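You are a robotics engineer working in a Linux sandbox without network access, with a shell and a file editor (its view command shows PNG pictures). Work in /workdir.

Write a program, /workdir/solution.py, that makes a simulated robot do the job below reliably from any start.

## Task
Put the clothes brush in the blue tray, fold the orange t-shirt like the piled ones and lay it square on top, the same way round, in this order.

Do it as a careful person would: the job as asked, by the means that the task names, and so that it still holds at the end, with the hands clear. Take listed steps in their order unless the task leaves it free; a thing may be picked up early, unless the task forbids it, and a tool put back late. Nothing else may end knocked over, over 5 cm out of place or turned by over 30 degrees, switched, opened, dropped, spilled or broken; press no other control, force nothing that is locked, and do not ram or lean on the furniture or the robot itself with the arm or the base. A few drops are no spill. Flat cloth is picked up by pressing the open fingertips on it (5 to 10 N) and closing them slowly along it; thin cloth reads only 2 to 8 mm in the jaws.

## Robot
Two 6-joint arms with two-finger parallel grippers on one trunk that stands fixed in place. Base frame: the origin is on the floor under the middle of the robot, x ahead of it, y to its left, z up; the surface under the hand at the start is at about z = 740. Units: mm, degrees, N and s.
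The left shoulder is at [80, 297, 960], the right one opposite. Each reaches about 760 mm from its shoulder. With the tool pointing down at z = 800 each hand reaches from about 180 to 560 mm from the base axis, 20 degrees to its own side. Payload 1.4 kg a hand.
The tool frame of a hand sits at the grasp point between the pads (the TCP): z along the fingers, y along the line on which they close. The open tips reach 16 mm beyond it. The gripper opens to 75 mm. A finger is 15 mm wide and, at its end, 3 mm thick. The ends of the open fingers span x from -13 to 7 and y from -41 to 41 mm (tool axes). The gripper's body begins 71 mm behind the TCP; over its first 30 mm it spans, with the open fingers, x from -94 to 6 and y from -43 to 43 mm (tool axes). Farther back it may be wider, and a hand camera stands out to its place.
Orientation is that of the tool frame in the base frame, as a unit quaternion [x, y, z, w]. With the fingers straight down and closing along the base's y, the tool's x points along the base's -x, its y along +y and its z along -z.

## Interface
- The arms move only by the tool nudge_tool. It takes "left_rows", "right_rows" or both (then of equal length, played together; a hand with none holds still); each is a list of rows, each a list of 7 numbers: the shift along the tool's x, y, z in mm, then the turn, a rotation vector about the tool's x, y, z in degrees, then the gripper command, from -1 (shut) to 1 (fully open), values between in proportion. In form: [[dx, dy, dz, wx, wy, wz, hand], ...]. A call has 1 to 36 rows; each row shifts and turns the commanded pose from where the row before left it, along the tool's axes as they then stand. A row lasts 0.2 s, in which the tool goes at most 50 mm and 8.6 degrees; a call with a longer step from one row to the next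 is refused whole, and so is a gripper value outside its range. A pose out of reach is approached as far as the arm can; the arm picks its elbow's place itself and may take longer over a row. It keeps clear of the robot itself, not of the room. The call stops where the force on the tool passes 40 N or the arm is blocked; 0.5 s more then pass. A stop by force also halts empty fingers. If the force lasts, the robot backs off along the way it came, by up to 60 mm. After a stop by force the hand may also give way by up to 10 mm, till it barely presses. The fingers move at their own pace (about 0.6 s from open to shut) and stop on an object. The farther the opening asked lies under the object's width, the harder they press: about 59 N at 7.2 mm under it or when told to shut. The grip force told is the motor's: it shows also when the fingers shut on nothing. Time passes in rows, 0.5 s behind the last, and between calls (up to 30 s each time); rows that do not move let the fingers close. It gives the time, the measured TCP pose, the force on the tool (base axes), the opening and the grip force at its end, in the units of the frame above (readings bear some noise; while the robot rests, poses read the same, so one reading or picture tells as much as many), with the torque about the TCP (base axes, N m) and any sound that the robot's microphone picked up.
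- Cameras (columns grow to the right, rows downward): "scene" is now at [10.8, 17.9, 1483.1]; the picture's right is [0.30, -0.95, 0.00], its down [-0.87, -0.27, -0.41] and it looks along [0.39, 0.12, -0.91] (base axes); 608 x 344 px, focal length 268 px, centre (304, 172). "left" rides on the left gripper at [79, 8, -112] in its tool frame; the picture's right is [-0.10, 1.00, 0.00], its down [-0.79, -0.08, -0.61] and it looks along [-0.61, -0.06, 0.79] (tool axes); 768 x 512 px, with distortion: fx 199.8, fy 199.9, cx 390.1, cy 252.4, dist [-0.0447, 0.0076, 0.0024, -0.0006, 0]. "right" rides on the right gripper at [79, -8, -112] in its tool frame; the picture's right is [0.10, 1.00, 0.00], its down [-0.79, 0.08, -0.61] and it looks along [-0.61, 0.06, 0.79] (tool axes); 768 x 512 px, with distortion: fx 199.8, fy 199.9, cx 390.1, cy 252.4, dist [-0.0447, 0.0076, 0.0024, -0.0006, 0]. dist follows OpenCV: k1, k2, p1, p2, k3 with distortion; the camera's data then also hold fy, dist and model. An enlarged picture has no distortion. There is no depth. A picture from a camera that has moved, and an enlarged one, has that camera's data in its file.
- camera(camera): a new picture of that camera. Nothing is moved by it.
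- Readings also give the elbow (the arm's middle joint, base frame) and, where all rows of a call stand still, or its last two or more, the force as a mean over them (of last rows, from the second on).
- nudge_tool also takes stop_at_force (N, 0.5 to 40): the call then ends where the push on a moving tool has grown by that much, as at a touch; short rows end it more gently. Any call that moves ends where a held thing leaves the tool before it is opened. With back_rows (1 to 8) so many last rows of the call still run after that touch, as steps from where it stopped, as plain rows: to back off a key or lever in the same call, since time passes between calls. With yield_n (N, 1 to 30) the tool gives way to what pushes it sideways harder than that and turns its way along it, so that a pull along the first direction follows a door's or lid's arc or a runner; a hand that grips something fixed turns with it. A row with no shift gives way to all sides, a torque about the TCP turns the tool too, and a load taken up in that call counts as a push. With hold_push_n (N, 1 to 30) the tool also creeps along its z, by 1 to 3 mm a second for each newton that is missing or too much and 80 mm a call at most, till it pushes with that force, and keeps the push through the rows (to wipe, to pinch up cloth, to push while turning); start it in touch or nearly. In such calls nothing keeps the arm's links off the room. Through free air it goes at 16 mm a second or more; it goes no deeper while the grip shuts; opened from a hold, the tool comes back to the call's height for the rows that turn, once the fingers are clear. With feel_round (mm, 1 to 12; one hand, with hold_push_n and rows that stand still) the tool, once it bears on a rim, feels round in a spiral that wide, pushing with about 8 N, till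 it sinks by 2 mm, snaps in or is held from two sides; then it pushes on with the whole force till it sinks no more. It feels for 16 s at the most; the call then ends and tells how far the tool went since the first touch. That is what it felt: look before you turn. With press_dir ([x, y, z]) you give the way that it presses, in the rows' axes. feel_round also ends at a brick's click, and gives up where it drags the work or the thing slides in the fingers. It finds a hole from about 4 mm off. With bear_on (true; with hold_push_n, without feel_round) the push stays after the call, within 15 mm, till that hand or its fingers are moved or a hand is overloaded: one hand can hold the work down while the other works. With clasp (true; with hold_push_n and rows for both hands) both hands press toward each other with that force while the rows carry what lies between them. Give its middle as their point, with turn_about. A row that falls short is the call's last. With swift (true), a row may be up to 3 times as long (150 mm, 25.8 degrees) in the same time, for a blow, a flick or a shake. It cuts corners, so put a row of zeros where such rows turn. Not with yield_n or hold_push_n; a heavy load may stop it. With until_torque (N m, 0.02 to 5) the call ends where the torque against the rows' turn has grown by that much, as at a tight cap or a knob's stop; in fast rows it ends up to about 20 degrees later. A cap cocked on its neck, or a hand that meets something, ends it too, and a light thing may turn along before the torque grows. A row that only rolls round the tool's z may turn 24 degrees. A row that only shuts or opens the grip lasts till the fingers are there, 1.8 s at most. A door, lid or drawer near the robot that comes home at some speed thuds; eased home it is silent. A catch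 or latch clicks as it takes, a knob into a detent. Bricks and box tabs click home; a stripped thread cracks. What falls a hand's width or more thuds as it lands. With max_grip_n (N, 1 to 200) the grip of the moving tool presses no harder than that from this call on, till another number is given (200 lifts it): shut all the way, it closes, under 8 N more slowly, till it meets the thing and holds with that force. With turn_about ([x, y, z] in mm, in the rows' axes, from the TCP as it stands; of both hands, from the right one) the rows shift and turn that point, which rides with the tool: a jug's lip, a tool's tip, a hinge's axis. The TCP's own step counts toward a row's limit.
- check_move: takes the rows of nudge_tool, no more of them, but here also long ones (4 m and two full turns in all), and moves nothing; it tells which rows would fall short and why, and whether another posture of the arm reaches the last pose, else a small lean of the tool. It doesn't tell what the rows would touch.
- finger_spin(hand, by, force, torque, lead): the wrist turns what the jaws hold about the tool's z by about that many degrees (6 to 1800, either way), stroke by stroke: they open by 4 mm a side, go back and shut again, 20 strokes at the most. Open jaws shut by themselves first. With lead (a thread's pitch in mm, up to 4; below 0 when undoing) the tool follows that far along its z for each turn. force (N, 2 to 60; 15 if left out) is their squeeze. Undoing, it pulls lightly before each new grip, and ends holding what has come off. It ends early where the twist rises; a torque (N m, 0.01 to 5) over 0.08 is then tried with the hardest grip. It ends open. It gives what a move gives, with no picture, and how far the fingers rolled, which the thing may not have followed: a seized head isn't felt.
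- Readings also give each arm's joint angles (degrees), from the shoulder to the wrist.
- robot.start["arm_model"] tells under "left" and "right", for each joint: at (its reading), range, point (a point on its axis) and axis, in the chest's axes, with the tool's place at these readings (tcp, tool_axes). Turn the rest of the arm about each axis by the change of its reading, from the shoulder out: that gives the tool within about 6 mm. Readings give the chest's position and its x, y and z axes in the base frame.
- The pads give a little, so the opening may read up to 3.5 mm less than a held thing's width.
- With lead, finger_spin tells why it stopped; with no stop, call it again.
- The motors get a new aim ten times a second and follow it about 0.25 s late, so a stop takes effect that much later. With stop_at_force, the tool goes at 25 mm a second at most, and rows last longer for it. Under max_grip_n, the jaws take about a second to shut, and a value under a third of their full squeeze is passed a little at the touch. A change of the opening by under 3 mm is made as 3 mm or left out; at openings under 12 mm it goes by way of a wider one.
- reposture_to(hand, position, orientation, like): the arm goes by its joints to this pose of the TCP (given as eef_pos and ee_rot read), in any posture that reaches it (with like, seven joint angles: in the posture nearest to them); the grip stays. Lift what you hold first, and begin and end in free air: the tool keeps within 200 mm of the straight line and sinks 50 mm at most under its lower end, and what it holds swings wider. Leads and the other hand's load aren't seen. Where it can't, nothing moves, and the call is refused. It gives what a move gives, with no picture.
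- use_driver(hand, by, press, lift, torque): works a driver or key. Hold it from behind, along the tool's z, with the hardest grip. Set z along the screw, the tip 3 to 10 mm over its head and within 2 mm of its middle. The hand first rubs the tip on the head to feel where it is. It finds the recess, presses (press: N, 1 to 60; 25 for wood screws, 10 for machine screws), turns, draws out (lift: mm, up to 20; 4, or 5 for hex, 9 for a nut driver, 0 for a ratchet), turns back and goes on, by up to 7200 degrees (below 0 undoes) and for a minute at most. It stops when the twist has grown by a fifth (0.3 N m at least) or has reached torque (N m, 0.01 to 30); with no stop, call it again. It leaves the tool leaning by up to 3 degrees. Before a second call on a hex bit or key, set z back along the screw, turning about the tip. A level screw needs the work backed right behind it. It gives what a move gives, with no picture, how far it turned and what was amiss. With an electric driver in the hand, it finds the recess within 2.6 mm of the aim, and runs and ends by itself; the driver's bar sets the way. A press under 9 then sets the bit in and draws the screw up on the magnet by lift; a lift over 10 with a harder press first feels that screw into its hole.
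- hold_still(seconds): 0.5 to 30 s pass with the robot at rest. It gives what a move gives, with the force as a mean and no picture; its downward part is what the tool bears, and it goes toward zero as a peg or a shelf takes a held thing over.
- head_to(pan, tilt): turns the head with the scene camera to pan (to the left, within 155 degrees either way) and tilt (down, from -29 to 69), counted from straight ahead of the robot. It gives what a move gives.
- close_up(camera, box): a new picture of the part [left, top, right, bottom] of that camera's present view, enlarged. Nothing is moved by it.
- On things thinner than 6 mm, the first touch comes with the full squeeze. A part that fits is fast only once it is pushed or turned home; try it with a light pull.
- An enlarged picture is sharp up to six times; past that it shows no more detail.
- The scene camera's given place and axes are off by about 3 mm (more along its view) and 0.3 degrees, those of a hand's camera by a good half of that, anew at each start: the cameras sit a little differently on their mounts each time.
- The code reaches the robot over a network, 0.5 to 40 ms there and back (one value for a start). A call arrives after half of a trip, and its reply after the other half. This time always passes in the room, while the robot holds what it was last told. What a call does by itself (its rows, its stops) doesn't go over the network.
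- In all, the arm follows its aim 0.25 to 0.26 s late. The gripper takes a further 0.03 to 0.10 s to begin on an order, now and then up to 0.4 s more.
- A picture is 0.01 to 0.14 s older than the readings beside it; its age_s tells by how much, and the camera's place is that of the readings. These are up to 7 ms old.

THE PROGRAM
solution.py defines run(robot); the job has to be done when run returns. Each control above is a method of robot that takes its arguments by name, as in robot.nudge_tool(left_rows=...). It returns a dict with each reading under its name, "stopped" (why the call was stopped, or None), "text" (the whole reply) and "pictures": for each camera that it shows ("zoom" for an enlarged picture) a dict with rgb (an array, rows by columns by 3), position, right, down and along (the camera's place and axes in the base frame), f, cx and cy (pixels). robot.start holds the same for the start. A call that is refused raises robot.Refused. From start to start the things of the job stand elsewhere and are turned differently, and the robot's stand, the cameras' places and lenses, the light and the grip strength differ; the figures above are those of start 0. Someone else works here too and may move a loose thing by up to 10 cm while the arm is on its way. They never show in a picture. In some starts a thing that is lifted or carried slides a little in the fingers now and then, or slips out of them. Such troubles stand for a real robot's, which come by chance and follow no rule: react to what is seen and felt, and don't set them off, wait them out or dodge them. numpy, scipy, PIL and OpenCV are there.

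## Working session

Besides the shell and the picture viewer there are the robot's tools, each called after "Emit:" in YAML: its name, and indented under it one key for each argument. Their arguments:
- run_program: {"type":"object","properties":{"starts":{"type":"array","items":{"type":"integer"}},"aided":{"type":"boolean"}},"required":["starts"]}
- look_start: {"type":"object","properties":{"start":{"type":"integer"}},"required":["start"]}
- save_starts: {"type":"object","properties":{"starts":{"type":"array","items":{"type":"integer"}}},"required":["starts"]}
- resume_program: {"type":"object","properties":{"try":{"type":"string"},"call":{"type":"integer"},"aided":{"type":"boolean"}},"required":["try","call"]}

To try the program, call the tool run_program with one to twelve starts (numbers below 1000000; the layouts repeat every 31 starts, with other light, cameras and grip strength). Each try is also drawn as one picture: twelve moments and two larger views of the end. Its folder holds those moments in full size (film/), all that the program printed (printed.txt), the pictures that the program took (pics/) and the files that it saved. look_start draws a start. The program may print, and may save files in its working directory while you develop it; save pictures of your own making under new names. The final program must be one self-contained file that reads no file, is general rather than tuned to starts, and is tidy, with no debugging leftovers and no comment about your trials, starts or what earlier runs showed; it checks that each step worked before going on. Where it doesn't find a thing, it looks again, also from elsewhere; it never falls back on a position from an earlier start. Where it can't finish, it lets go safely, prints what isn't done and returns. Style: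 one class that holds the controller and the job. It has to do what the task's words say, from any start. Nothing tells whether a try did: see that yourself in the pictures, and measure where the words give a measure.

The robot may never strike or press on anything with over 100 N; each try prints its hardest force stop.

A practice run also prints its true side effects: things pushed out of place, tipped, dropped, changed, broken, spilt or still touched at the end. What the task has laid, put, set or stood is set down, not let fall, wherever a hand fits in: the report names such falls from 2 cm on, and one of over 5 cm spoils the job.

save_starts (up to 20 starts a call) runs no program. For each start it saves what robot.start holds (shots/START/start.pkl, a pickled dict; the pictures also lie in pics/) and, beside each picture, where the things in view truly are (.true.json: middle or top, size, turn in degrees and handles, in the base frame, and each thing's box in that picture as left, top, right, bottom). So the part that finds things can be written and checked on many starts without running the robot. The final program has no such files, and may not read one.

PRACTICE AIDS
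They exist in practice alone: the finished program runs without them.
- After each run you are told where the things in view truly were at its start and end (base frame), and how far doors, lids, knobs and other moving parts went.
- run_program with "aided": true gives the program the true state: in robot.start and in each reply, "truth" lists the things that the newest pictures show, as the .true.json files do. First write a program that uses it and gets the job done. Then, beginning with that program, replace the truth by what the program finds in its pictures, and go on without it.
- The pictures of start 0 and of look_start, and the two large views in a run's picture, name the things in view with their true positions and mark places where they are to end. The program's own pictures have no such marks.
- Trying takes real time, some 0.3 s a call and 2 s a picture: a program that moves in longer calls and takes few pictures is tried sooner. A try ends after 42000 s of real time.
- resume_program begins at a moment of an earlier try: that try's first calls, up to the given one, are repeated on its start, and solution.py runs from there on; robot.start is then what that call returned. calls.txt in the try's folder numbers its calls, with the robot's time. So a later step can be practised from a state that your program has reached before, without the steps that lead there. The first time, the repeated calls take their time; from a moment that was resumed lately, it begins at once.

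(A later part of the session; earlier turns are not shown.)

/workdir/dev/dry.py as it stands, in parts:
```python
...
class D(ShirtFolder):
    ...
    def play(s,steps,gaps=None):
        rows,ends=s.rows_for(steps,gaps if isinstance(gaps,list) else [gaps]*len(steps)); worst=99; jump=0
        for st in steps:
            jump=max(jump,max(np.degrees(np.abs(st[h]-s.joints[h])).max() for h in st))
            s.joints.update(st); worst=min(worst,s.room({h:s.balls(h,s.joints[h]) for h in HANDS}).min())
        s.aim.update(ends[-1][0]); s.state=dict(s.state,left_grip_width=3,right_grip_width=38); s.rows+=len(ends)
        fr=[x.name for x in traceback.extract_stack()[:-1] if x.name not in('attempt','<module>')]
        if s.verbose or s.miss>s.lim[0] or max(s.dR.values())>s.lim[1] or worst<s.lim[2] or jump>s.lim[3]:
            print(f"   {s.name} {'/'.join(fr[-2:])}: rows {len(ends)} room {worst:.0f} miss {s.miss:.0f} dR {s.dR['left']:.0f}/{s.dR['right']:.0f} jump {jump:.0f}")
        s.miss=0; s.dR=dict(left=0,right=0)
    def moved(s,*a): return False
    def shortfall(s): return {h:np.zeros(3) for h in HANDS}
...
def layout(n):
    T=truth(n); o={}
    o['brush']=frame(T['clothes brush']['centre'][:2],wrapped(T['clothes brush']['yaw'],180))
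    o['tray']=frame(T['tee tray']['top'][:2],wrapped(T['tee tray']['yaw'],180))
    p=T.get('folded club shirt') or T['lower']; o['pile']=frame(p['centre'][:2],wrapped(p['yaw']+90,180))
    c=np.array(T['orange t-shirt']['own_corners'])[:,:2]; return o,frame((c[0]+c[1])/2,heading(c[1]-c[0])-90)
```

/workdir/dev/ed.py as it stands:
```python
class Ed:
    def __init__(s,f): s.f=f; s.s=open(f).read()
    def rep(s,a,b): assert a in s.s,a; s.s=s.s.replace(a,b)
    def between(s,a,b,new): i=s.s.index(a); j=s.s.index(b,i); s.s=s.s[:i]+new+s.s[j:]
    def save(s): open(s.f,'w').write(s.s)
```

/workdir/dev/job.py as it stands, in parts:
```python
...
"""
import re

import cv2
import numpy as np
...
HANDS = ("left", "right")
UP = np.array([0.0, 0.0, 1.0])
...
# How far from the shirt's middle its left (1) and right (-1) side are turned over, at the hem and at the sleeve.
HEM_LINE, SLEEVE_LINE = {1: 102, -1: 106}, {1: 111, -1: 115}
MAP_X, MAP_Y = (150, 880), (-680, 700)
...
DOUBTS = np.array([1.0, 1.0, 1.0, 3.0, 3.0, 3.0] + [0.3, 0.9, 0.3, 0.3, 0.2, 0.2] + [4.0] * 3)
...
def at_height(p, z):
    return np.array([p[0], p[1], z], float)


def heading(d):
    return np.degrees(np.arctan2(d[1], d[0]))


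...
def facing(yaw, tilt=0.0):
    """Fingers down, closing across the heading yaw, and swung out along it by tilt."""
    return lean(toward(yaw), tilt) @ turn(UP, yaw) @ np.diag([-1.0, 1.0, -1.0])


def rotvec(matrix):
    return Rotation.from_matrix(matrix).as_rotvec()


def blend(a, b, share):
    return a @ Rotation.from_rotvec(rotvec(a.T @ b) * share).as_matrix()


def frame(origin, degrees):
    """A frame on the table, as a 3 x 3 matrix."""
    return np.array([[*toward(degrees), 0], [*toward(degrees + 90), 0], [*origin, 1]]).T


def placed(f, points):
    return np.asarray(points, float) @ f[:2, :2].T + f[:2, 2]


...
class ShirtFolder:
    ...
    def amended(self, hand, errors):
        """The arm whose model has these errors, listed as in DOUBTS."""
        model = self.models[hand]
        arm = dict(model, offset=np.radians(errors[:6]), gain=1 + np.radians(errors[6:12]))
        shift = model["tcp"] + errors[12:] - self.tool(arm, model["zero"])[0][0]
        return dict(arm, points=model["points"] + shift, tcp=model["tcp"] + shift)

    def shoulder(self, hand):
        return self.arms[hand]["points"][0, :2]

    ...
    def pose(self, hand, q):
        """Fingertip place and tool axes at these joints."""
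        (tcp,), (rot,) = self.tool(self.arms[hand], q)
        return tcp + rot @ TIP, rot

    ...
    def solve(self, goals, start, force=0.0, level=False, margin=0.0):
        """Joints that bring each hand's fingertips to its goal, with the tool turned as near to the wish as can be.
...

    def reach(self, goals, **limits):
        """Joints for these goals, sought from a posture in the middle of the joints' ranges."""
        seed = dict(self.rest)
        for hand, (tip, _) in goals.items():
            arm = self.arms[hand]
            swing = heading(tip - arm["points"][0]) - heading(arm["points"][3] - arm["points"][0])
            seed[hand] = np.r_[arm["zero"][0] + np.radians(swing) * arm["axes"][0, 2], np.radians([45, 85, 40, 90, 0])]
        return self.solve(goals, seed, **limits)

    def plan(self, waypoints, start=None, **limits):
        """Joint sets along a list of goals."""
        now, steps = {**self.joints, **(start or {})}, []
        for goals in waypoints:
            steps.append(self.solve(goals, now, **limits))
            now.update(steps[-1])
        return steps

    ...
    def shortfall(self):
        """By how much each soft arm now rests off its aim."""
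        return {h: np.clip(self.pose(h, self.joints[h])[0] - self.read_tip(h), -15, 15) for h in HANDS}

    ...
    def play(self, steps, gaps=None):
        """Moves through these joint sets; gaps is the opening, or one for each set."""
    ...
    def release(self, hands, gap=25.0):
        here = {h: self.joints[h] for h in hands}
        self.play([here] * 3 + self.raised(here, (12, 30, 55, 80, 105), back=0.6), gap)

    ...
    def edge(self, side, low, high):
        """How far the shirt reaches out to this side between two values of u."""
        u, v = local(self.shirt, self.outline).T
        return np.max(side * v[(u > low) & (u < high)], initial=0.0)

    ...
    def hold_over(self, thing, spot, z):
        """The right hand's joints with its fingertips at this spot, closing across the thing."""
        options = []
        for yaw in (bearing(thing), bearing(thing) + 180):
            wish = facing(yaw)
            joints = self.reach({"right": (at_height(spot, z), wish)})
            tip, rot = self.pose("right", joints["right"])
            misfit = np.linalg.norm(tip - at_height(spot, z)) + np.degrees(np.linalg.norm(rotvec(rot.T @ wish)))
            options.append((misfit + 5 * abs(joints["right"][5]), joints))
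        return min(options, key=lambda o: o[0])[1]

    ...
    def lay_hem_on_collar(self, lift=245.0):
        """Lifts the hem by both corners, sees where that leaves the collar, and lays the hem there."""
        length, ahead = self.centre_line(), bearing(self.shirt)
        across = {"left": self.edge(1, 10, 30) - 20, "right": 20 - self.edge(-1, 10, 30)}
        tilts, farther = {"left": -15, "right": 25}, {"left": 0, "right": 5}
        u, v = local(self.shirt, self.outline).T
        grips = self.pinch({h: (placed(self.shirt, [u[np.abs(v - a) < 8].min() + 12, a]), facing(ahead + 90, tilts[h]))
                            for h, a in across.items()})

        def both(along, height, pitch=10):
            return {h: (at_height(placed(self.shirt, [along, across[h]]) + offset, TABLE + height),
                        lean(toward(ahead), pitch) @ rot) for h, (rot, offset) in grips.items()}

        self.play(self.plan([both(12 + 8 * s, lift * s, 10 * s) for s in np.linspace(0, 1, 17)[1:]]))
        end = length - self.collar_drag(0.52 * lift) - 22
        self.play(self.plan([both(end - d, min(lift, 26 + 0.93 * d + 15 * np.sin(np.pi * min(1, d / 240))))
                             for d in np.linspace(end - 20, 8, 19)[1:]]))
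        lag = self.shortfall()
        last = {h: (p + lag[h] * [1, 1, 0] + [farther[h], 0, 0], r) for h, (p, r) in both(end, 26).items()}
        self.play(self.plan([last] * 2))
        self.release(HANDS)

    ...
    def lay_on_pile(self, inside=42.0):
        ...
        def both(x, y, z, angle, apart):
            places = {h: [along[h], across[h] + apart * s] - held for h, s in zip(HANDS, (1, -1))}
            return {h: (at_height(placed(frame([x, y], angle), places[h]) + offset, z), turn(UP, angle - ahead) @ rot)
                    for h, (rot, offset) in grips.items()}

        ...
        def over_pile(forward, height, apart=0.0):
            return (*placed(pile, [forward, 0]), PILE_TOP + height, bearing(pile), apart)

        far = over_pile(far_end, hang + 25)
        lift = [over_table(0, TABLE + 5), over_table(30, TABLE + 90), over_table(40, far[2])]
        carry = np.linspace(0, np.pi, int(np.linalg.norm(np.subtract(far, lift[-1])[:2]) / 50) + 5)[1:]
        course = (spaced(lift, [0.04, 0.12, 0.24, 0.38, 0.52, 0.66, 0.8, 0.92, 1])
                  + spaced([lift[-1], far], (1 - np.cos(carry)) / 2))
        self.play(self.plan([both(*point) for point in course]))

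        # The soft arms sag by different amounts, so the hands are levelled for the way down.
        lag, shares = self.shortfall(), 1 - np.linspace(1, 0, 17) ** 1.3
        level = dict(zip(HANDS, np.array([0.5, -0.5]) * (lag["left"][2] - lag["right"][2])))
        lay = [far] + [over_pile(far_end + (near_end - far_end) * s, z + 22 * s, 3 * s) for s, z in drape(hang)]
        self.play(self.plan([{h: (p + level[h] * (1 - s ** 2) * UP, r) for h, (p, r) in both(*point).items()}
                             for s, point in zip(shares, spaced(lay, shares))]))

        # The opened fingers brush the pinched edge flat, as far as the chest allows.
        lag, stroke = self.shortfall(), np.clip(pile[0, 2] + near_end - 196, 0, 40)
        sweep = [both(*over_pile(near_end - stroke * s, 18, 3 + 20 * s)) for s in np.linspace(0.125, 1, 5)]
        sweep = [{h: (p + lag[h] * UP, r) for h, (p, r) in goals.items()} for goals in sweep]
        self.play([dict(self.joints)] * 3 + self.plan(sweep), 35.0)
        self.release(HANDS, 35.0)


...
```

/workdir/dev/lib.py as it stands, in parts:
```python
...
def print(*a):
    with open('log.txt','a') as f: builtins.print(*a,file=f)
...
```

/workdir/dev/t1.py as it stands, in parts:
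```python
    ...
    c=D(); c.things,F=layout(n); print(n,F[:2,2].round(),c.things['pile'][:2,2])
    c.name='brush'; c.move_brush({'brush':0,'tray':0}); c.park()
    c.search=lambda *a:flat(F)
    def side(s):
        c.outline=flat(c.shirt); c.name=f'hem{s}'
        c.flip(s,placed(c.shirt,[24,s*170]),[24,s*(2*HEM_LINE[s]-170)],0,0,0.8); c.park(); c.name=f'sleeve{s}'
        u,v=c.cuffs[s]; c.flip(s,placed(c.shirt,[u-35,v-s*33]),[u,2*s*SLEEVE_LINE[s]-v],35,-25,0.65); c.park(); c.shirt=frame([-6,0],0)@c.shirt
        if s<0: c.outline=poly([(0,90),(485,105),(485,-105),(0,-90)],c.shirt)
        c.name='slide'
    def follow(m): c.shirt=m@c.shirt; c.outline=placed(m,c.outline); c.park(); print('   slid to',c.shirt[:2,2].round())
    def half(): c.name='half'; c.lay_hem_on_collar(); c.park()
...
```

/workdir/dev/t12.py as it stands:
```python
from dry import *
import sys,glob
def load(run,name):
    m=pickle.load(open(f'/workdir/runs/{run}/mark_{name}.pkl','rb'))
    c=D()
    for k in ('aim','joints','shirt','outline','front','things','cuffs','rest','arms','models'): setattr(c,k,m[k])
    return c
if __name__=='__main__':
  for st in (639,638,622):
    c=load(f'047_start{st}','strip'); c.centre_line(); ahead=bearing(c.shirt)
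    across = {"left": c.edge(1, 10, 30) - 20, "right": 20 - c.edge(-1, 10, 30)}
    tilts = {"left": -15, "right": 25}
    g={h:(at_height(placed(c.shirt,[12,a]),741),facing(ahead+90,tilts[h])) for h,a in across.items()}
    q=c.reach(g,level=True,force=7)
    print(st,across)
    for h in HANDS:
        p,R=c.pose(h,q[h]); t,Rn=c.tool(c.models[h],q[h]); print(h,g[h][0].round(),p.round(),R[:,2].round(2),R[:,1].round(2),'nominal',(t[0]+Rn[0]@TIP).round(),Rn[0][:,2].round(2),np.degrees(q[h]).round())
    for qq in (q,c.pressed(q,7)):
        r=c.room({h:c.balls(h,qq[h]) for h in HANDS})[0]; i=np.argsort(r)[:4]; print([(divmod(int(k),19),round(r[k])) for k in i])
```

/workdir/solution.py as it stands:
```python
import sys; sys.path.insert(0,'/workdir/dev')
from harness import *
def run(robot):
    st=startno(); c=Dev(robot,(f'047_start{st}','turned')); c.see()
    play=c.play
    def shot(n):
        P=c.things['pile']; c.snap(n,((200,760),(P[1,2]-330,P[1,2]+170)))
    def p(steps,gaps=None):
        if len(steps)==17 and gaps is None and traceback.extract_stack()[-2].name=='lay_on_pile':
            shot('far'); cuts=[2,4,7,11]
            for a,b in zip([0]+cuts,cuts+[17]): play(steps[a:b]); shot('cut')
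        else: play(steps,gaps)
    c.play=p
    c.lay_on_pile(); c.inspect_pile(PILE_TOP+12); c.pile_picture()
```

```bash
cd /workdir/dev; cp job.py job_v8.py; python - <<'EOF'
from ed import *
e=Ed('job.py')
e.between('    def reach(self, goals, **limits):','    def plan(', '''    def reach(self, goals, **limits):
        """Joints for these goals, sought for each arm alone from a posture in the middle of its ranges."""
        alone = {}
        for hand, goal in goals.items():
            arm = self.arms[hand]
            swing = heading(goal[0] - arm["points"][0]) - heading(arm["points"][3] - arm["points"][0])
            seed = np.r_[arm["zero"][0] + np.radians(swing) * arm["axes"][0, 2], np.radians([45, 85, 40, 90, 0])]
            alone.update(self.solve({hand: goal}, {**self.rest, hand: seed}, **limits))
        return self.solve(goals, alone, **limits) if len(goals) > 1 else alone

''')
e.save()
s=open('t1.py').read()
s=s.replace("    c.name='brush'","""    rng=np.random.default_rng(n)
    if n>30:
        c.arms={h:c.amended(h,rng.normal(size=15)*DOUBTS*1.2) for h in HANDS}; print('   errors',[np.degrees(a['offset']).round().tolist() for a in c.arms.values()])
    c.lim=(6,75,-4,30)
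    c.name='brush'""").replace("; print('   slid to',c.shirt[:2,2].round())","")
open('t1.py','w').write(s)
EOF
python t12.py; export OMP_NUM_THREADS=1; (time python t1.py $(seq 31 46) > /tmp/a.txt) & (python t1.py $(seq 47 61) > /tmp/b.txt); wait; cat /tmp/a.txt /tmp/b.txt | cut -c1-120
```

```text
639 {'left': np.float64(69.82381599661898), 'right': np.float64(-71.3131952179087)}
left [256. 149. 741.] [256. 149. 741.] [-0.   -0.26 -0.97] [-1.    0.02  0.  ] nominal [244. 133. 755.] [ 0.12 -0.3  -0.94] [ 24.  10. 161.  -5.  77. 108.]
right [254.   8. 741.] [254.   8. 741.] [ 0.01  0.42 -0.91] [-1.    0.02  0.  ] nominal [255.  13. 740.] [ 0.    0.41 -0.91] [ 55.  30. 125.   5.  77. -36.]
[((19, 7), 17), ((19, 3), 28), ((19, 9), 33), ((12, 9), 34)]
[((19, 7), 10), ((19, 3), 21), ((19, 9), 24), ((20, 12), 28)]
638 {'left': np.float64(72.16349312741649), 'right': np.float64(-74.00721146553649)}
left [269. 150. 741.] [269. 150. 741.] [-0.01 -0.26 -0.97] [-1.    0.03  0.  ] nominal [270. 157. 741.] [-0.04 -0.25 -0.97] [ 15.  21. 147.  11.  75. 102.]
right [265.   4. 741.] [265.   4. 741.] [ 0.01  0.42 -0.91] [-1.    0.03  0.  ] nominal [268.  20. 743.] [ 0.01  0.45 -0.89] [ 53.  31. 123.   4.  75. -34.]
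[((12, 9), 35), ((12, 18), 36), ((12, 17), 38), ((20, 10), 50)]
[((12, 9), 37), ((20, 10), 41), ((20, 12), 46), ((19, 7), 47)]
622 {'left': np.float64(77.63297771894315), 'right': np.float64(-78.0167182710024)}
left [250. 168. 741.] [250. 168. 741.] [-0.02 -0.26 -0.97] [-1.    0.07  0.  ] nominal [251. 162. 739.] [-0.06 -0.29 -0.95] [ 13.  20. 151.   9.  73. 100.]
right [239.  13. 741.] [239.  13. 741.] [ 0.03  0.42 -0.91] [-1.    0.07  0.  ] nominal [236.  15. 740.] [ 0.05  0.43 -0.9 ] [ 58.  28. 130.  -1.  80. -24.]
[((20, 10), 14), ((20, 12), 26), ((20, 6), 34), ((20, 7), 34)]
[((20, 10), 6), ((20, 12), 19), ((20, 6), 24), ((20, 7), 27)]
31 [194. 227.] [ 323. -282.]
   errors [[-0.0, 0.0, 1.0, -3.0, 3.0, 1.0], [-2.0, 1.0, -1.0, -1.0, -2.0, -2.0]]
47 [234.  58.] [ 366. -425.]
   errors [[-1.0, 0.0, -2.0, -7.0, -5.0, -3.0], [-1.0, 2.0, -1.0, -0.0, 4.0, 5.0]]Traceback (most recent call last):
  File "/workdir/dev/t1.py", line 9, in <module>
    c.name='brush'; c.move_brush({'brush':0,'tray':0}); c.park()
                    ~~~~~~~~~~~~^^^^^^^^^^^^^^^^^^^^^^
  File "/workdir/dev/job.py", line 787, in move_brush
    raise Setback("a finger has landed on the brush")
job.Setback: a finger has landed on the brush
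Traceback (most recent call last):
  File "/workdir/dev/t1.py", line 9, in <module>
    c.name='brush'; c.move_brush({'brush':0,'tray':0}); c.park()
                    ~~~~~~~~~~~~^^^^^^^^^^^^^^^^^^^^^^
  File "/workdir/dev/job.py", line 787, in move_brush
    raise Setback("a finger has landed on the brush")
job.Setback: a finger has landed on the brush

real	0m0.455s
user	0m0.402s
sys	0m0.038s
```

```bash
cd /workdir/dev; sed -i 's/^    def moved(s,\*a): return False/    def moved(s,*a): return False\n    def read_joints(s,h): return s.joints.get(h,ShirtFolder.read_joints(s,h))/' dry.py; export OMP_NUM_THREADS=1; (time python t1.py $(seq 31 46) > /tmp/a.txt) & (python t1.py $(seq 47 61) > /tmp/b.txt); wait; cat /tmp/a.txt /tmp/b.txt | grep -v errors | cut -c1-100
```

```text
31 [194. 227.] [ 323. -282.]
47 [234.  58.] [ 366. -425.]Traceback (most recent call last):
  File "/workdir/dev/t1.py", line 23, in <module>
    c.shirt=frame(goal,a); c.outline=rect(c.shirt,-125,125); c.name=f'carry{a}'; c.lay_on_pile(); c.park()
                                                                                 ~~~~~~~~~~~~~^^
  File "/workdir/dev/job.py", line 1004, in lay_on_pile
    grips = self.pinch({h: (placed(package, [along[h], across[h]]), facing(ahead - 90, tilts[h])) for h in HANDS},
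                       47.0, 8.0, TABLE + 5, 3.4)
  File "/workdir/dev/job.py", line 520, in pinch
    raise Setback("the pinch missed the cloth")
job.Setback: the pinch missed the cloth

real	0m2.869s
user	0m2.760s
sys	0m0.049s
Traceback (most recent call last):
  File "/workdir/dev/t1.py", line 23, in <module>
    c.shirt=frame(goal,a); c.outline=rect(c.shirt,-125,125); c.name=f'carry{a}'; c.lay_on_pile(); c.park()
                                                                                 ~~~~~~~~~~~~~^^
  File "/workdir/dev/job.py", line 1004, in lay_on_pile
    grips = self.pinch({h: (placed(package, [along[h], across[h]]), facing(ahead - 90, tilts[h])) for h in HANDS},
  File "/workdir/dev/job.py", line 520, in pinch
    raise Setback("the pinch missed the cloth")
job.Setback: the pinch missed the cloth
```

```bash
cd /workdir/dev; sed -i 's/left_grip_width=3,/left_grip_width=7,/' dry.py; export OMP_NUM_THREADS=1; (time python t1.py $(seq 31 46) > /tmp/a.txt) & (python t1.py $(seq 47 61) > /tmp/b.txt); wait; cat /tmp/a.txt /tmp/b.txt | grep -v errors | cut -c1-100
```

```text
31 [194. 227.] [ 323. -282.]
32 [194. 177.] [ 310. -307.]
33 [194.  77.] [ 304. -424.]
34 [194. 127.] [ 322. -346.]
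35 [294. 227.] [ 412. -257.]
36 [294. 227.] [ 421. -230.]
   carry185 lay_on_pile/pinch: rows 28 room 29 miss 0 dR 0/79 jump 7
37 [244. 227.] [ 364. -304.]
38 [244. 227.] [ 365. -274.]
39 [208. 108.] [ 318. -365.]
40 [194. 127.] [ 307. -395.]
41 [244. 227.] [ 362. -289.]
42 [194. 227.] [ 325. -258.]
43 [294. 277.] [ 419. -221.]
44 [244. 227.] [ 373. -271.]
45 [280. 260.] [ 415. -218.]
46 [244. 177.] [ 374. -306.]
47 [234.  58.] [ 366. -425.]
   carry170 lay_on_pile: rows 31 room 71 miss 33 dR 85/31 jump 23
   carry170 lay_on_pile: rows 22 room 80 miss 33 dR 85/31 jump 24
   carry185 lay_on_pile: rows 34 room 73 miss 33 dR 85/29 jump 26
   carry185 lay_on_pile: rows 22 room 80 miss 33 dR 85/29 jump 25
48 [194. 127.] [ 316. -367.]
49 [240.  56.] [ 356. -413.]
50 [194. 227.] [ 306. -269.]
51 [194. 127.] [ 316. -389.]
   carry170 lay_on_pile: rows 12 room -11 miss 11 dR 50/1 jump 25
   carry170 lay_on_pile/release: rows 8 room -11 miss 3 dR 4/0 jump 5
   carry185 lay_on_pile: rows 12 room -11 miss 11 dR 50/1 jump 25
   carry185 lay_on_pile/release: rows 8 room -11 miss 3 dR 4/0 jump 5
52 [244. 177.] [ 370. -341.]
53 [201. 202.] [ 322. -258.]
54 [294. 227.] [ 414. -285.]
55 [244. 277.] [ 366. -231.]
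56 [194. 227.] [ 320. -272.]
57 [194. 227.] [ 310. -267.]
58 [194. 227.] [ 310. -253.]
59 [244. 277.] [ 368. -219.]
60 [194. 177.] [ 314. -306.]
   carry170 lay_on_pile: rows 13 room -4 miss 4 dR 6/75 jump 29
   carry170 lay_on_pile/release: rows 8 room -4 miss 0 dR 1/3 jump 6
   carry185 lay_on_pile: rows 13 room -5 miss 5 dR 7/75 jump 19
   carry185 lay_on_pile/release: rows 8 room -5 miss 0 dR 0/2 jump 6
61 [210. 212.] [ 320. -296.]
real	0m53.725s
user	0m53.365s
sys	0m0.059s
```

```bash
cd /workdir/dev; cat > t13.py <<'EOF'
from dry import *
n=36; c=D(); c.things,F=layout(n); rng=np.random.default_rng(n)
c.arms={h:c.amended(h,rng.normal(size=15)*DOUBTS*1.2) for h in HANDS}; print([(np.degrees(a['offset']).round(),(a['tcp']-c.models[h]['tcp']).round()) for h,a in c.arms.items()])
goal=np.array([402,82.])
for a in (170,178,185):
    package=frame(goal,a+180); g={h:(at_height(placed(package,[112,v]),745),facing(a+90,t)) for h,v,t in (('left',63,37),('right',-63,-25))}
    for gg in (g,{'right':g['right']}):
        q=c.reach(gg,level=True,force=8)
        p,R=c.pose('right',q['right']); print(a,len(gg),g['right'][0].round(),p.round(),R[:,2].round(2),R[:,1].round(2),np.degrees(q['right']).round())
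print(np.degrees(c.arms['right']['limits']).round().tolist())
EOF
python t13.py
```

```text
[(array([-1., -0., -0., -1.,  4.,  0.]), array([-10., -24.,   5.])), (array([-1., -1., -2.,  1.,  0., -3.]), array([-10.,   3.,  -9.]))]
170 2 [501.   1. 745.] [501.   0. 745.] [-0.02  0.28 -0.96] [ 1.    0.07 -0.  ] [ 25.  65.  61.  50.  74. 114.]
170 1 [501.   1. 745.] [501.   0. 745.] [-0.02  0.28 -0.96] [ 1.    0.07 -0.  ] [ 25.  65.  61.  50.  74. 114.]
178 2 [512.  15. 745.] [512.  15. 745.] [-0.02  0.28 -0.96] [ 1.    0.08 -0.  ] [ 26.  70.  50.  55.  74. 114.]
178 1 [512.  15. 745.] [512.  15. 745.] [-0.02  0.28 -0.96] [ 1.    0.08 -0.  ] [ 26.  70.  50.  55.  74. 114.]
185 2 [519.  29. 745.] [519.  29. 745.] [ 0.46 -0.24 -0.85] [0.47 0.88 0.01] [ 41.  77.  34.  57. 118.  68.]
185 1 [519.  29. 745.] [519.  29. 745.] [ 0.46 -0.24 -0.85] [0.47 0.88 0.01] [ 41.  77.  34.  57. 118.  68.]
[[-144.0, 169.0], [-84.0, 114.0], [34.0, 171.0], [-84.0, 84.0], [6.0, 174.0], [-114.0, 114.0]]
```

```bash
cd /workdir/dev; cat > t13.py <<'EOF'
from dry import *
c=D(); c.things,F=layout(36); rng=np.random.default_rng(1); out=[]
for i in range(300):
    c.arms={h:c.amended(h,rng.normal(size=15)*DOUBTS*1.2) for h in HANDS}
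    goal=np.array([402,82.])+rng.uniform(-45,35,2); a=rng.uniform(154,194); sh=frame(goal,a)
    stretch=np.linalg.norm(placed(sh,[-112,55])-c.shoulder('right'))
    package=frame(goal,a+180); g={h:(at_height(placed(package,[112,v]),745),facing(a+90,t)) for h,v,t in (('left',63,37),('right',-63,-25))}
    q=c.reach(g,level=True,force=8); e=[]
    for h in HANDS:
        p,R=c.pose(h,q[h]); e+=[np.degrees(np.arccos(min(1,R[:,1]@g[h][1][:,1]))),np.linalg.norm(p-g[h][0])]
    out.append([stretch,a,*e])
out=np.array(out)
for lo in range(470,580,10):
    m=(out[:,0]>=lo)&(out[:,0]<lo+10)
    if m.any(): print(lo,m.sum(),'left yaw max',out[m,2].max().round(),'right yaw',np.sort(out[m,4])[-5:].round(),'miss',out[m][:,[3,5]].max(0).round())
EOF
python t13.py
```

```text
470 9 left yaw max 1.0 right yaw [19. 21. 23. 26. 26.] miss [0. 0.]
480 19 left yaw max 0.0 right yaw [26. 26. 27. 29. 34.] miss [0. 0.]
490 17 left yaw max 5.0 right yaw [25. 26. 26. 28. 29.] miss [0. 0.]
500 27 left yaw max 12.0 right yaw [20. 22. 23. 26. 31.] miss [0. 0.]
510 21 left yaw max 12.0 right yaw [22. 22. 23. 25. 28.] miss [0. 0.]
520 32 left yaw max 19.0 right yaw [28. 29. 29. 30. 32.] miss [0. 0.]
530 27 left yaw max 12.0 right yaw [22. 22. 22. 25. 25.] miss [0. 0.]
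540 30 left yaw max 11.0 right yaw [23. 23. 26. 30. 30.] miss [0. 0.]
550 22 left yaw max 0.0 right yaw [10. 14. 23. 26. 46.] miss [0. 0.]
560 22 left yaw max 12.0 right yaw [20. 24. 29. 56. 63.] miss [0. 0.]
570 19 left yaw max 2.0 right yaw [54. 54. 56. 58. 62.] miss [0. 0.]
```

```bash
cd /workdir/dev; ls ../runs/048_start638/film; python -c "
import cv2,glob,numpy as np
fs=sorted(glob.glob('../runs/048_start638/pics/*zoom.png')); print([(f[-12:],cv2.imread(f).shape) for f in fs]); print(cv2.imread(sorted(glob.glob('../runs/048_start638/film/*'))[0]).shape)
ims=[cv2.imread(f'../runs/048_start638/x0{k}_{n}.png') for k,n in ((3,'far'),(4,'cut'),(5,'cut'))]
h,w=ims[0].shape[:2]
cv2.imwrite('t.png',np.hstack([cv2.resize(i[:int(h*.6),int(w*.18):int(w*.68)],None,fx=1.4,fy=1.4,interpolation=cv2.INTER_CUBIC) for i in ims]))
"
```

```text
00_0s.png
01_19s.png
02_40s.png
03_52s.png
04_70s.png
05_94s.png
06_117s.png
07_145s.png
08_176s.png
09_205s.png
10_248s.png
11_294s.png
[('133_zoom.png', (344, 608, 3)), ('134_zoom.png', (344, 608, 3)), ('136_zoom.png', (344, 608, 3)), ('143_zoom.png', (344, 608, 3)), ('145_zoom.png', (344, 608, 3)), ('147_zoom.png', (344, 608, 3)), ('149_zoom.png', (344, 608, 3)), ('151_zoom.png', (344, 608, 3)), ('153_zoom.png', (344, 608, 3)), ('158_zoom.png', (344, 608, 3)), ('159_zoom.png', (344, 608, 3))]
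(400, 640, 3)
```

View /workdir/dev/t.png

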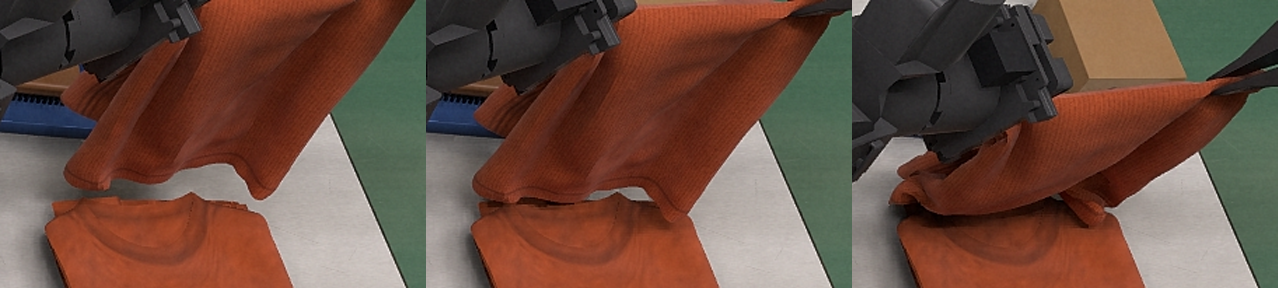

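```bash
cd /workdir/dev; sed -n '/MARK flat/,/MARK strip/p' ../runs/047_start622/log.txt | cut -c1-150 | head -48; python row.py 047 622 measure,fold_side,move 170 750 -330 450 0.45 6
```

```text
MARK flat 40
flat [194.  89.] 2.4
42 [69.0/72] pinch  | l [215 254 747] z[-0.24 -0.01 -0.97] F[1 1 9] w29.6
sight left [211. 254.] [-2. 10.]
45 [71.4/108] pinch  | l [213 261 747] z[-0.23 -0.02 -0.97] F[ 0  0 13] w29.6
46 [73.5/136] gather  | l [212 255 747] z[-0.24 -0.05 -0.97] F[ 2 -2 12] w2.0
47 [75.7/162] flip  | l [215 138 761] z[-0.18  0.6  -0.78] F[-1  1  1] w1.8
48 [78.0/180] release  | l [226 104 844] z[-0.14  0.54 -0.83] F[ 0  2 -2] w24.8
49 [81.6/182] park  | l [301 577 946] z[ 0.12  0.15 -0.98] F[3 3 1] w74.8
shirt [183.  98.] 1.9 L [102, 104, 108, 111, 125, 230, 222, 174, 131] R [187, 186, 185, 185, 184, 239, 276, 225, 160]
51 [85.2/202] pinch  | l [512 344 745] z[ 0.08  0.05 -1.  ] F[-2  0  4] w30.0
sight left [511. 345.] [-6. -1.]
54 [87.7/237] pinch  | l [505 344 744] z[ 0.07  0.05 -1.  ] F[-1 -1  8] w30.0
55 [94.3/303] gather  | l [504 345 744] z[ 0.06  0.05 -1.  ] F[2 0 8] w0.0
56 [96.6/322] pinch  | l [506 344 744] z[ 0.07  0.05 -1.  ] F[-1  0  3] w30.0
sight left [510. 342.] [-7. -3.]
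58 [99.0/340] pinch  | l [502 341 743] z[ 0.07  0.05 -1.  ] F[-1  2  9] w29.8
59 [101.3/364] gather  | l [505 337 744] z[ 0.08  0.04 -1.  ] F[-2  0  9] w3.2
60 [104.8/398] flip  | l [550  60 761] z[ 0.54  0.36 -0.76] F[-8  7  3] w3.2
61 [107.2/415] release  | l [512  39 835] z[ 0.53  0.37 -0.76] F[ 6 -5 -1] w25.2
62 [111.6/417] park  | l [306 581 948] z[ 0.13  0.17 -0.98] F[6 4 2] w74.8
shirt [180.  96.] 2.6 L [103, 105, 105, 100, 98, 94, 92, 92, 92] R [185, 185, 185, 186, 185, 239, 275, 227, 161]
64 [118.0/427] pinch  | l [217 -78 748] z[-0.25 -0.02 -0.97] F[0 2 6] w30.4
sight left [212. -76.] [-3.  1.]
67 [120.5/446] pinch  | l [212 -73 747] z[-0.26 -0.01 -0.96] F[0 2 8] w30.4
68 [127.6/502] gather  | l [210 -71 747] z[-0.27  0.   -0.96] F[2 1 7] w3.6
69 [129.8/520] flip  | l [202  61 760] z[-0.15 -0.61 -0.78] F[-2  0  3] w3.2
70 [132.1/533] release  | l [209 101 844] z[-0.15 -0.6  -0.79] F[ 0 -1 -1] w25.2
71 [135.7/535] park  | l [304 575 952] z[ 0.14  0.15 -0.98] F[-4 -5 -2] w74.6
shirt [162.  87.] 3.6 L [0, 103, 105, 102, 99, 97, 92, 86, 81] R [0, 90, 94, 110, 180, 252, 222, 175, 131]
73 [142.8/550] pinch  | l [ 503 -140  750] z[ 0.53 -0.33 -0.79] F[-4  4  5] w29.8
sight left [ 499. -138.] [-11.   6.]
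76 [145.5/576] pinch  | l [ 495 -133  750] z[ 0.53 -0.32 -0.78] F[ 3 -4 10] w29.8
77 [147.2/595] gather  | l [ 497 -132  750] z[ 0.54 -0.32 -0.78] F[0 1 8] w2.8
78 [150.8/626] flip  | l [529 152 765] z[ 0.27 -0.59 -0.76] F[-4  0  2] w2.4
79 [153.1/646] release  | l [511 190 841] z[ 0.26 -0.59 -0.77] F[ 3  0 -2] w25.4
80 [156.1/648] park  | l [306 579 948] z[ 0.14  0.15 -0.98] F[2 2 1] w75.0
shirt [157.  89.] 2.9 L [0, 103, 104, 104, 101, 98, 93, 85, 79] R [0, 92, 95, 93, 90, 92, 95, 96, 97]
82 [162.6/660] slide  | l [551  97 752] z[ 0.56 -0.11 -0.82] F[0 0 6] w75.0 | r [293  49 748] z[ 0.04  0.02 -1.  ] F[-2 -2  6] w74.8
83 [165.6/694] slide  | l [608  54 811] z[ 0.48 -0.19 -0.86] F[-2  0 -3] w75.0 | r [352  28 815] z[ 0.03  0.04 -1.  ] F[ 2  3 -1] w75.0
84 [170.5/697] park  | l [306 581 949] z[ 0.14  0.16 -0.98] F[5 4 2] w75.0 | r [ 313 -558  945] z[ 0.14 -0.08 -0.99] F[ 3 -2  1] w75.0
shirt [230.  73.] -0.1 L [112, 114, 112, 106, 99, 92, 85, 79, 74] R [80, 86, 92, 95, 97, 100, 101, 101, 100]
MARK strip 85
```

View /workdir/dev/t.png

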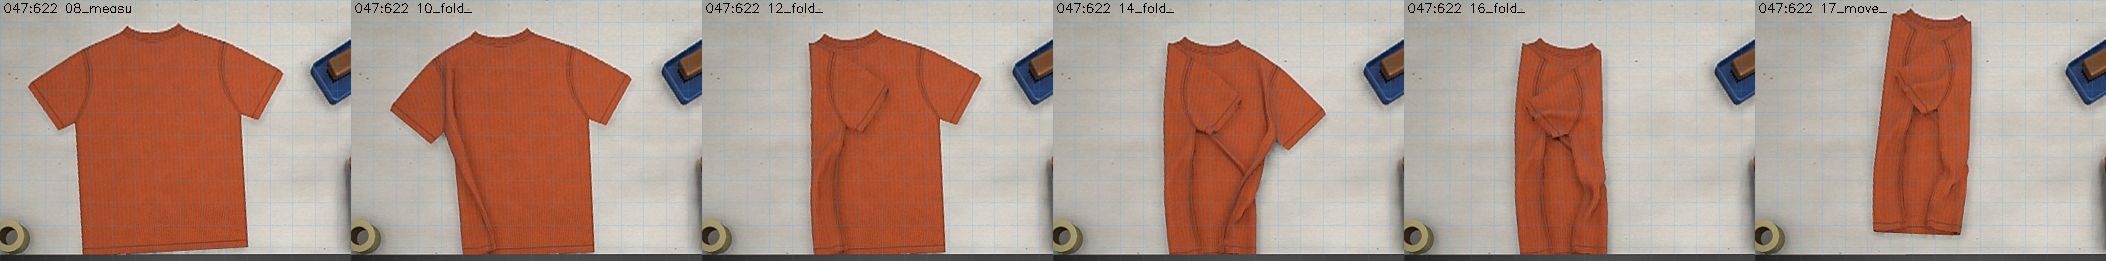

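```bash
cd /workdir/dev; python - <<'EOF'
from ed import *
e=Ed('job.py')
e.rep('HEM_LINE, SLEEVE_LINE = {1: 102, -1: 106}, {1: 111, -1: 115}','HEM_LINE, SLEEVE_LINE = {1: 95, -1: 97}, {1: 115, -1: 118}')
e.rep('''        self.play(self.plan([both(*point) for point in course]))
''','''        steps = self.plan([both(*point) for point in course])
        self.play(steps + [steps[-1]] * 6)
''')
e.between('        # The opened fingers brush the pinched edge flat','        self.release(HANDS, 35.0)','''        # The opened fingers brush the pinched edge flat, as far as the chest allows without twisting the hands.
        lag, stroke, here = self.shortfall(), np.clip(pile[0, 2] + near_end - 196, 0, 40), dict(self.joints)
        sweep = [both(*over_pile(near_end - stroke * s, 18, 3 + 20 * s)) for s in np.linspace(0.125, 1, 5)]
        steps = self.plan([{h: (p + lag[h] * UP, r) for h, (p, r) in goals.items()} for goals in sweep])
        steps = takewhile(lambda step: all(apart(self.pose(h, step[h])[1], self.pose(h, here[h])[1]) < 25 for h in HANDS), steps)
        self.play([here] * 3 + list(steps), 35.0)
''')
e.rep('import re\n','import re\nfrom itertools import takewhile\n')
e.rep('def blend(a, b, share):','''def swing(a, b):
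    """The angle between two orientations."""
    return np.degrees(np.linalg.norm(rotvec(a.T @ b)))


def blend(a, b, share):''')
e.rep('all(apart(self.pose','all(swing(self.pose')
e.rep('''            swing = heading(goal[0] - arm["points"][0]) - heading(arm["points"][3] - arm["points"][0])
            seed = np.r_[arm["zero"][0] + np.radians(swing) *''','''            pan = heading(goal[0] - arm["points"][0]) - heading(arm["points"][3] - arm["points"][0])
            seed = np.r_[arm["zero"][0] + np.radians(pan) *''')
e.rep('np.degrees(np.linalg.norm(rotvec(rot.T @ wish)))','swing(rot, wish)')
e.rep('across = {"left": self.edge(1, 10, 30) - 20, "right": 20 - self.edge(-1, 10, 30)}','across = {"left": self.edge(1, 10, 30) - 18, "right": 18 - self.edge(-1, 10, 30)}')
e.save()
EOF
sed -i 's/poly(\[(0,90),(485,105),(485,-105),(0,-90)\]/poly([(0,74),(485,105),(485,-105),(0,-74)]/; s/c.lim=(6,75,-4,30)/c.lim=(6,88,-4,30)/' t1.py
export OMP_NUM_THREADS=1; (python t1.py $(seq 31 46) > /tmp/a.txt) & (python t1.py $(seq 47 61) > /tmp/b.txt); wait; cat /tmp/a.txt /tmp/b.txt | grep -v errors | grep -B1 rows | cut -c1-100
```

```text
47 [234.  58.] [ 366. -425.]
   carry170 lay_on_pile: rows 37 room 71 miss 33 dR 85/31 jump 23
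   carry170 lay_on_pile: rows 22 room 80 miss 33 dR 85/31 jump 24
   carry185 lay_on_pile: rows 40 room 73 miss 33 dR 85/29 jump 26
   carry185 lay_on_pile: rows 22 room 80 miss 33 dR 85/29 jump 25
--
51 [194. 127.] [ 316. -389.]
   carry170 lay_on_pile: rows 6 room -1 miss 11 dR 50/1 jump 15
   carry185 lay_on_pile: rows 6 room -1 miss 11 dR 50/1 jump 15
```

```bash
cd /workdir/dev; cp full.py ../solution.py; cat ../solution.py
```

```text
import sys; sys.path.insert(0,'/workdir/dev')
from harness import *
def run(robot):
    c=Dev(robot); c.run(); c.pile_picture(park=True)
```

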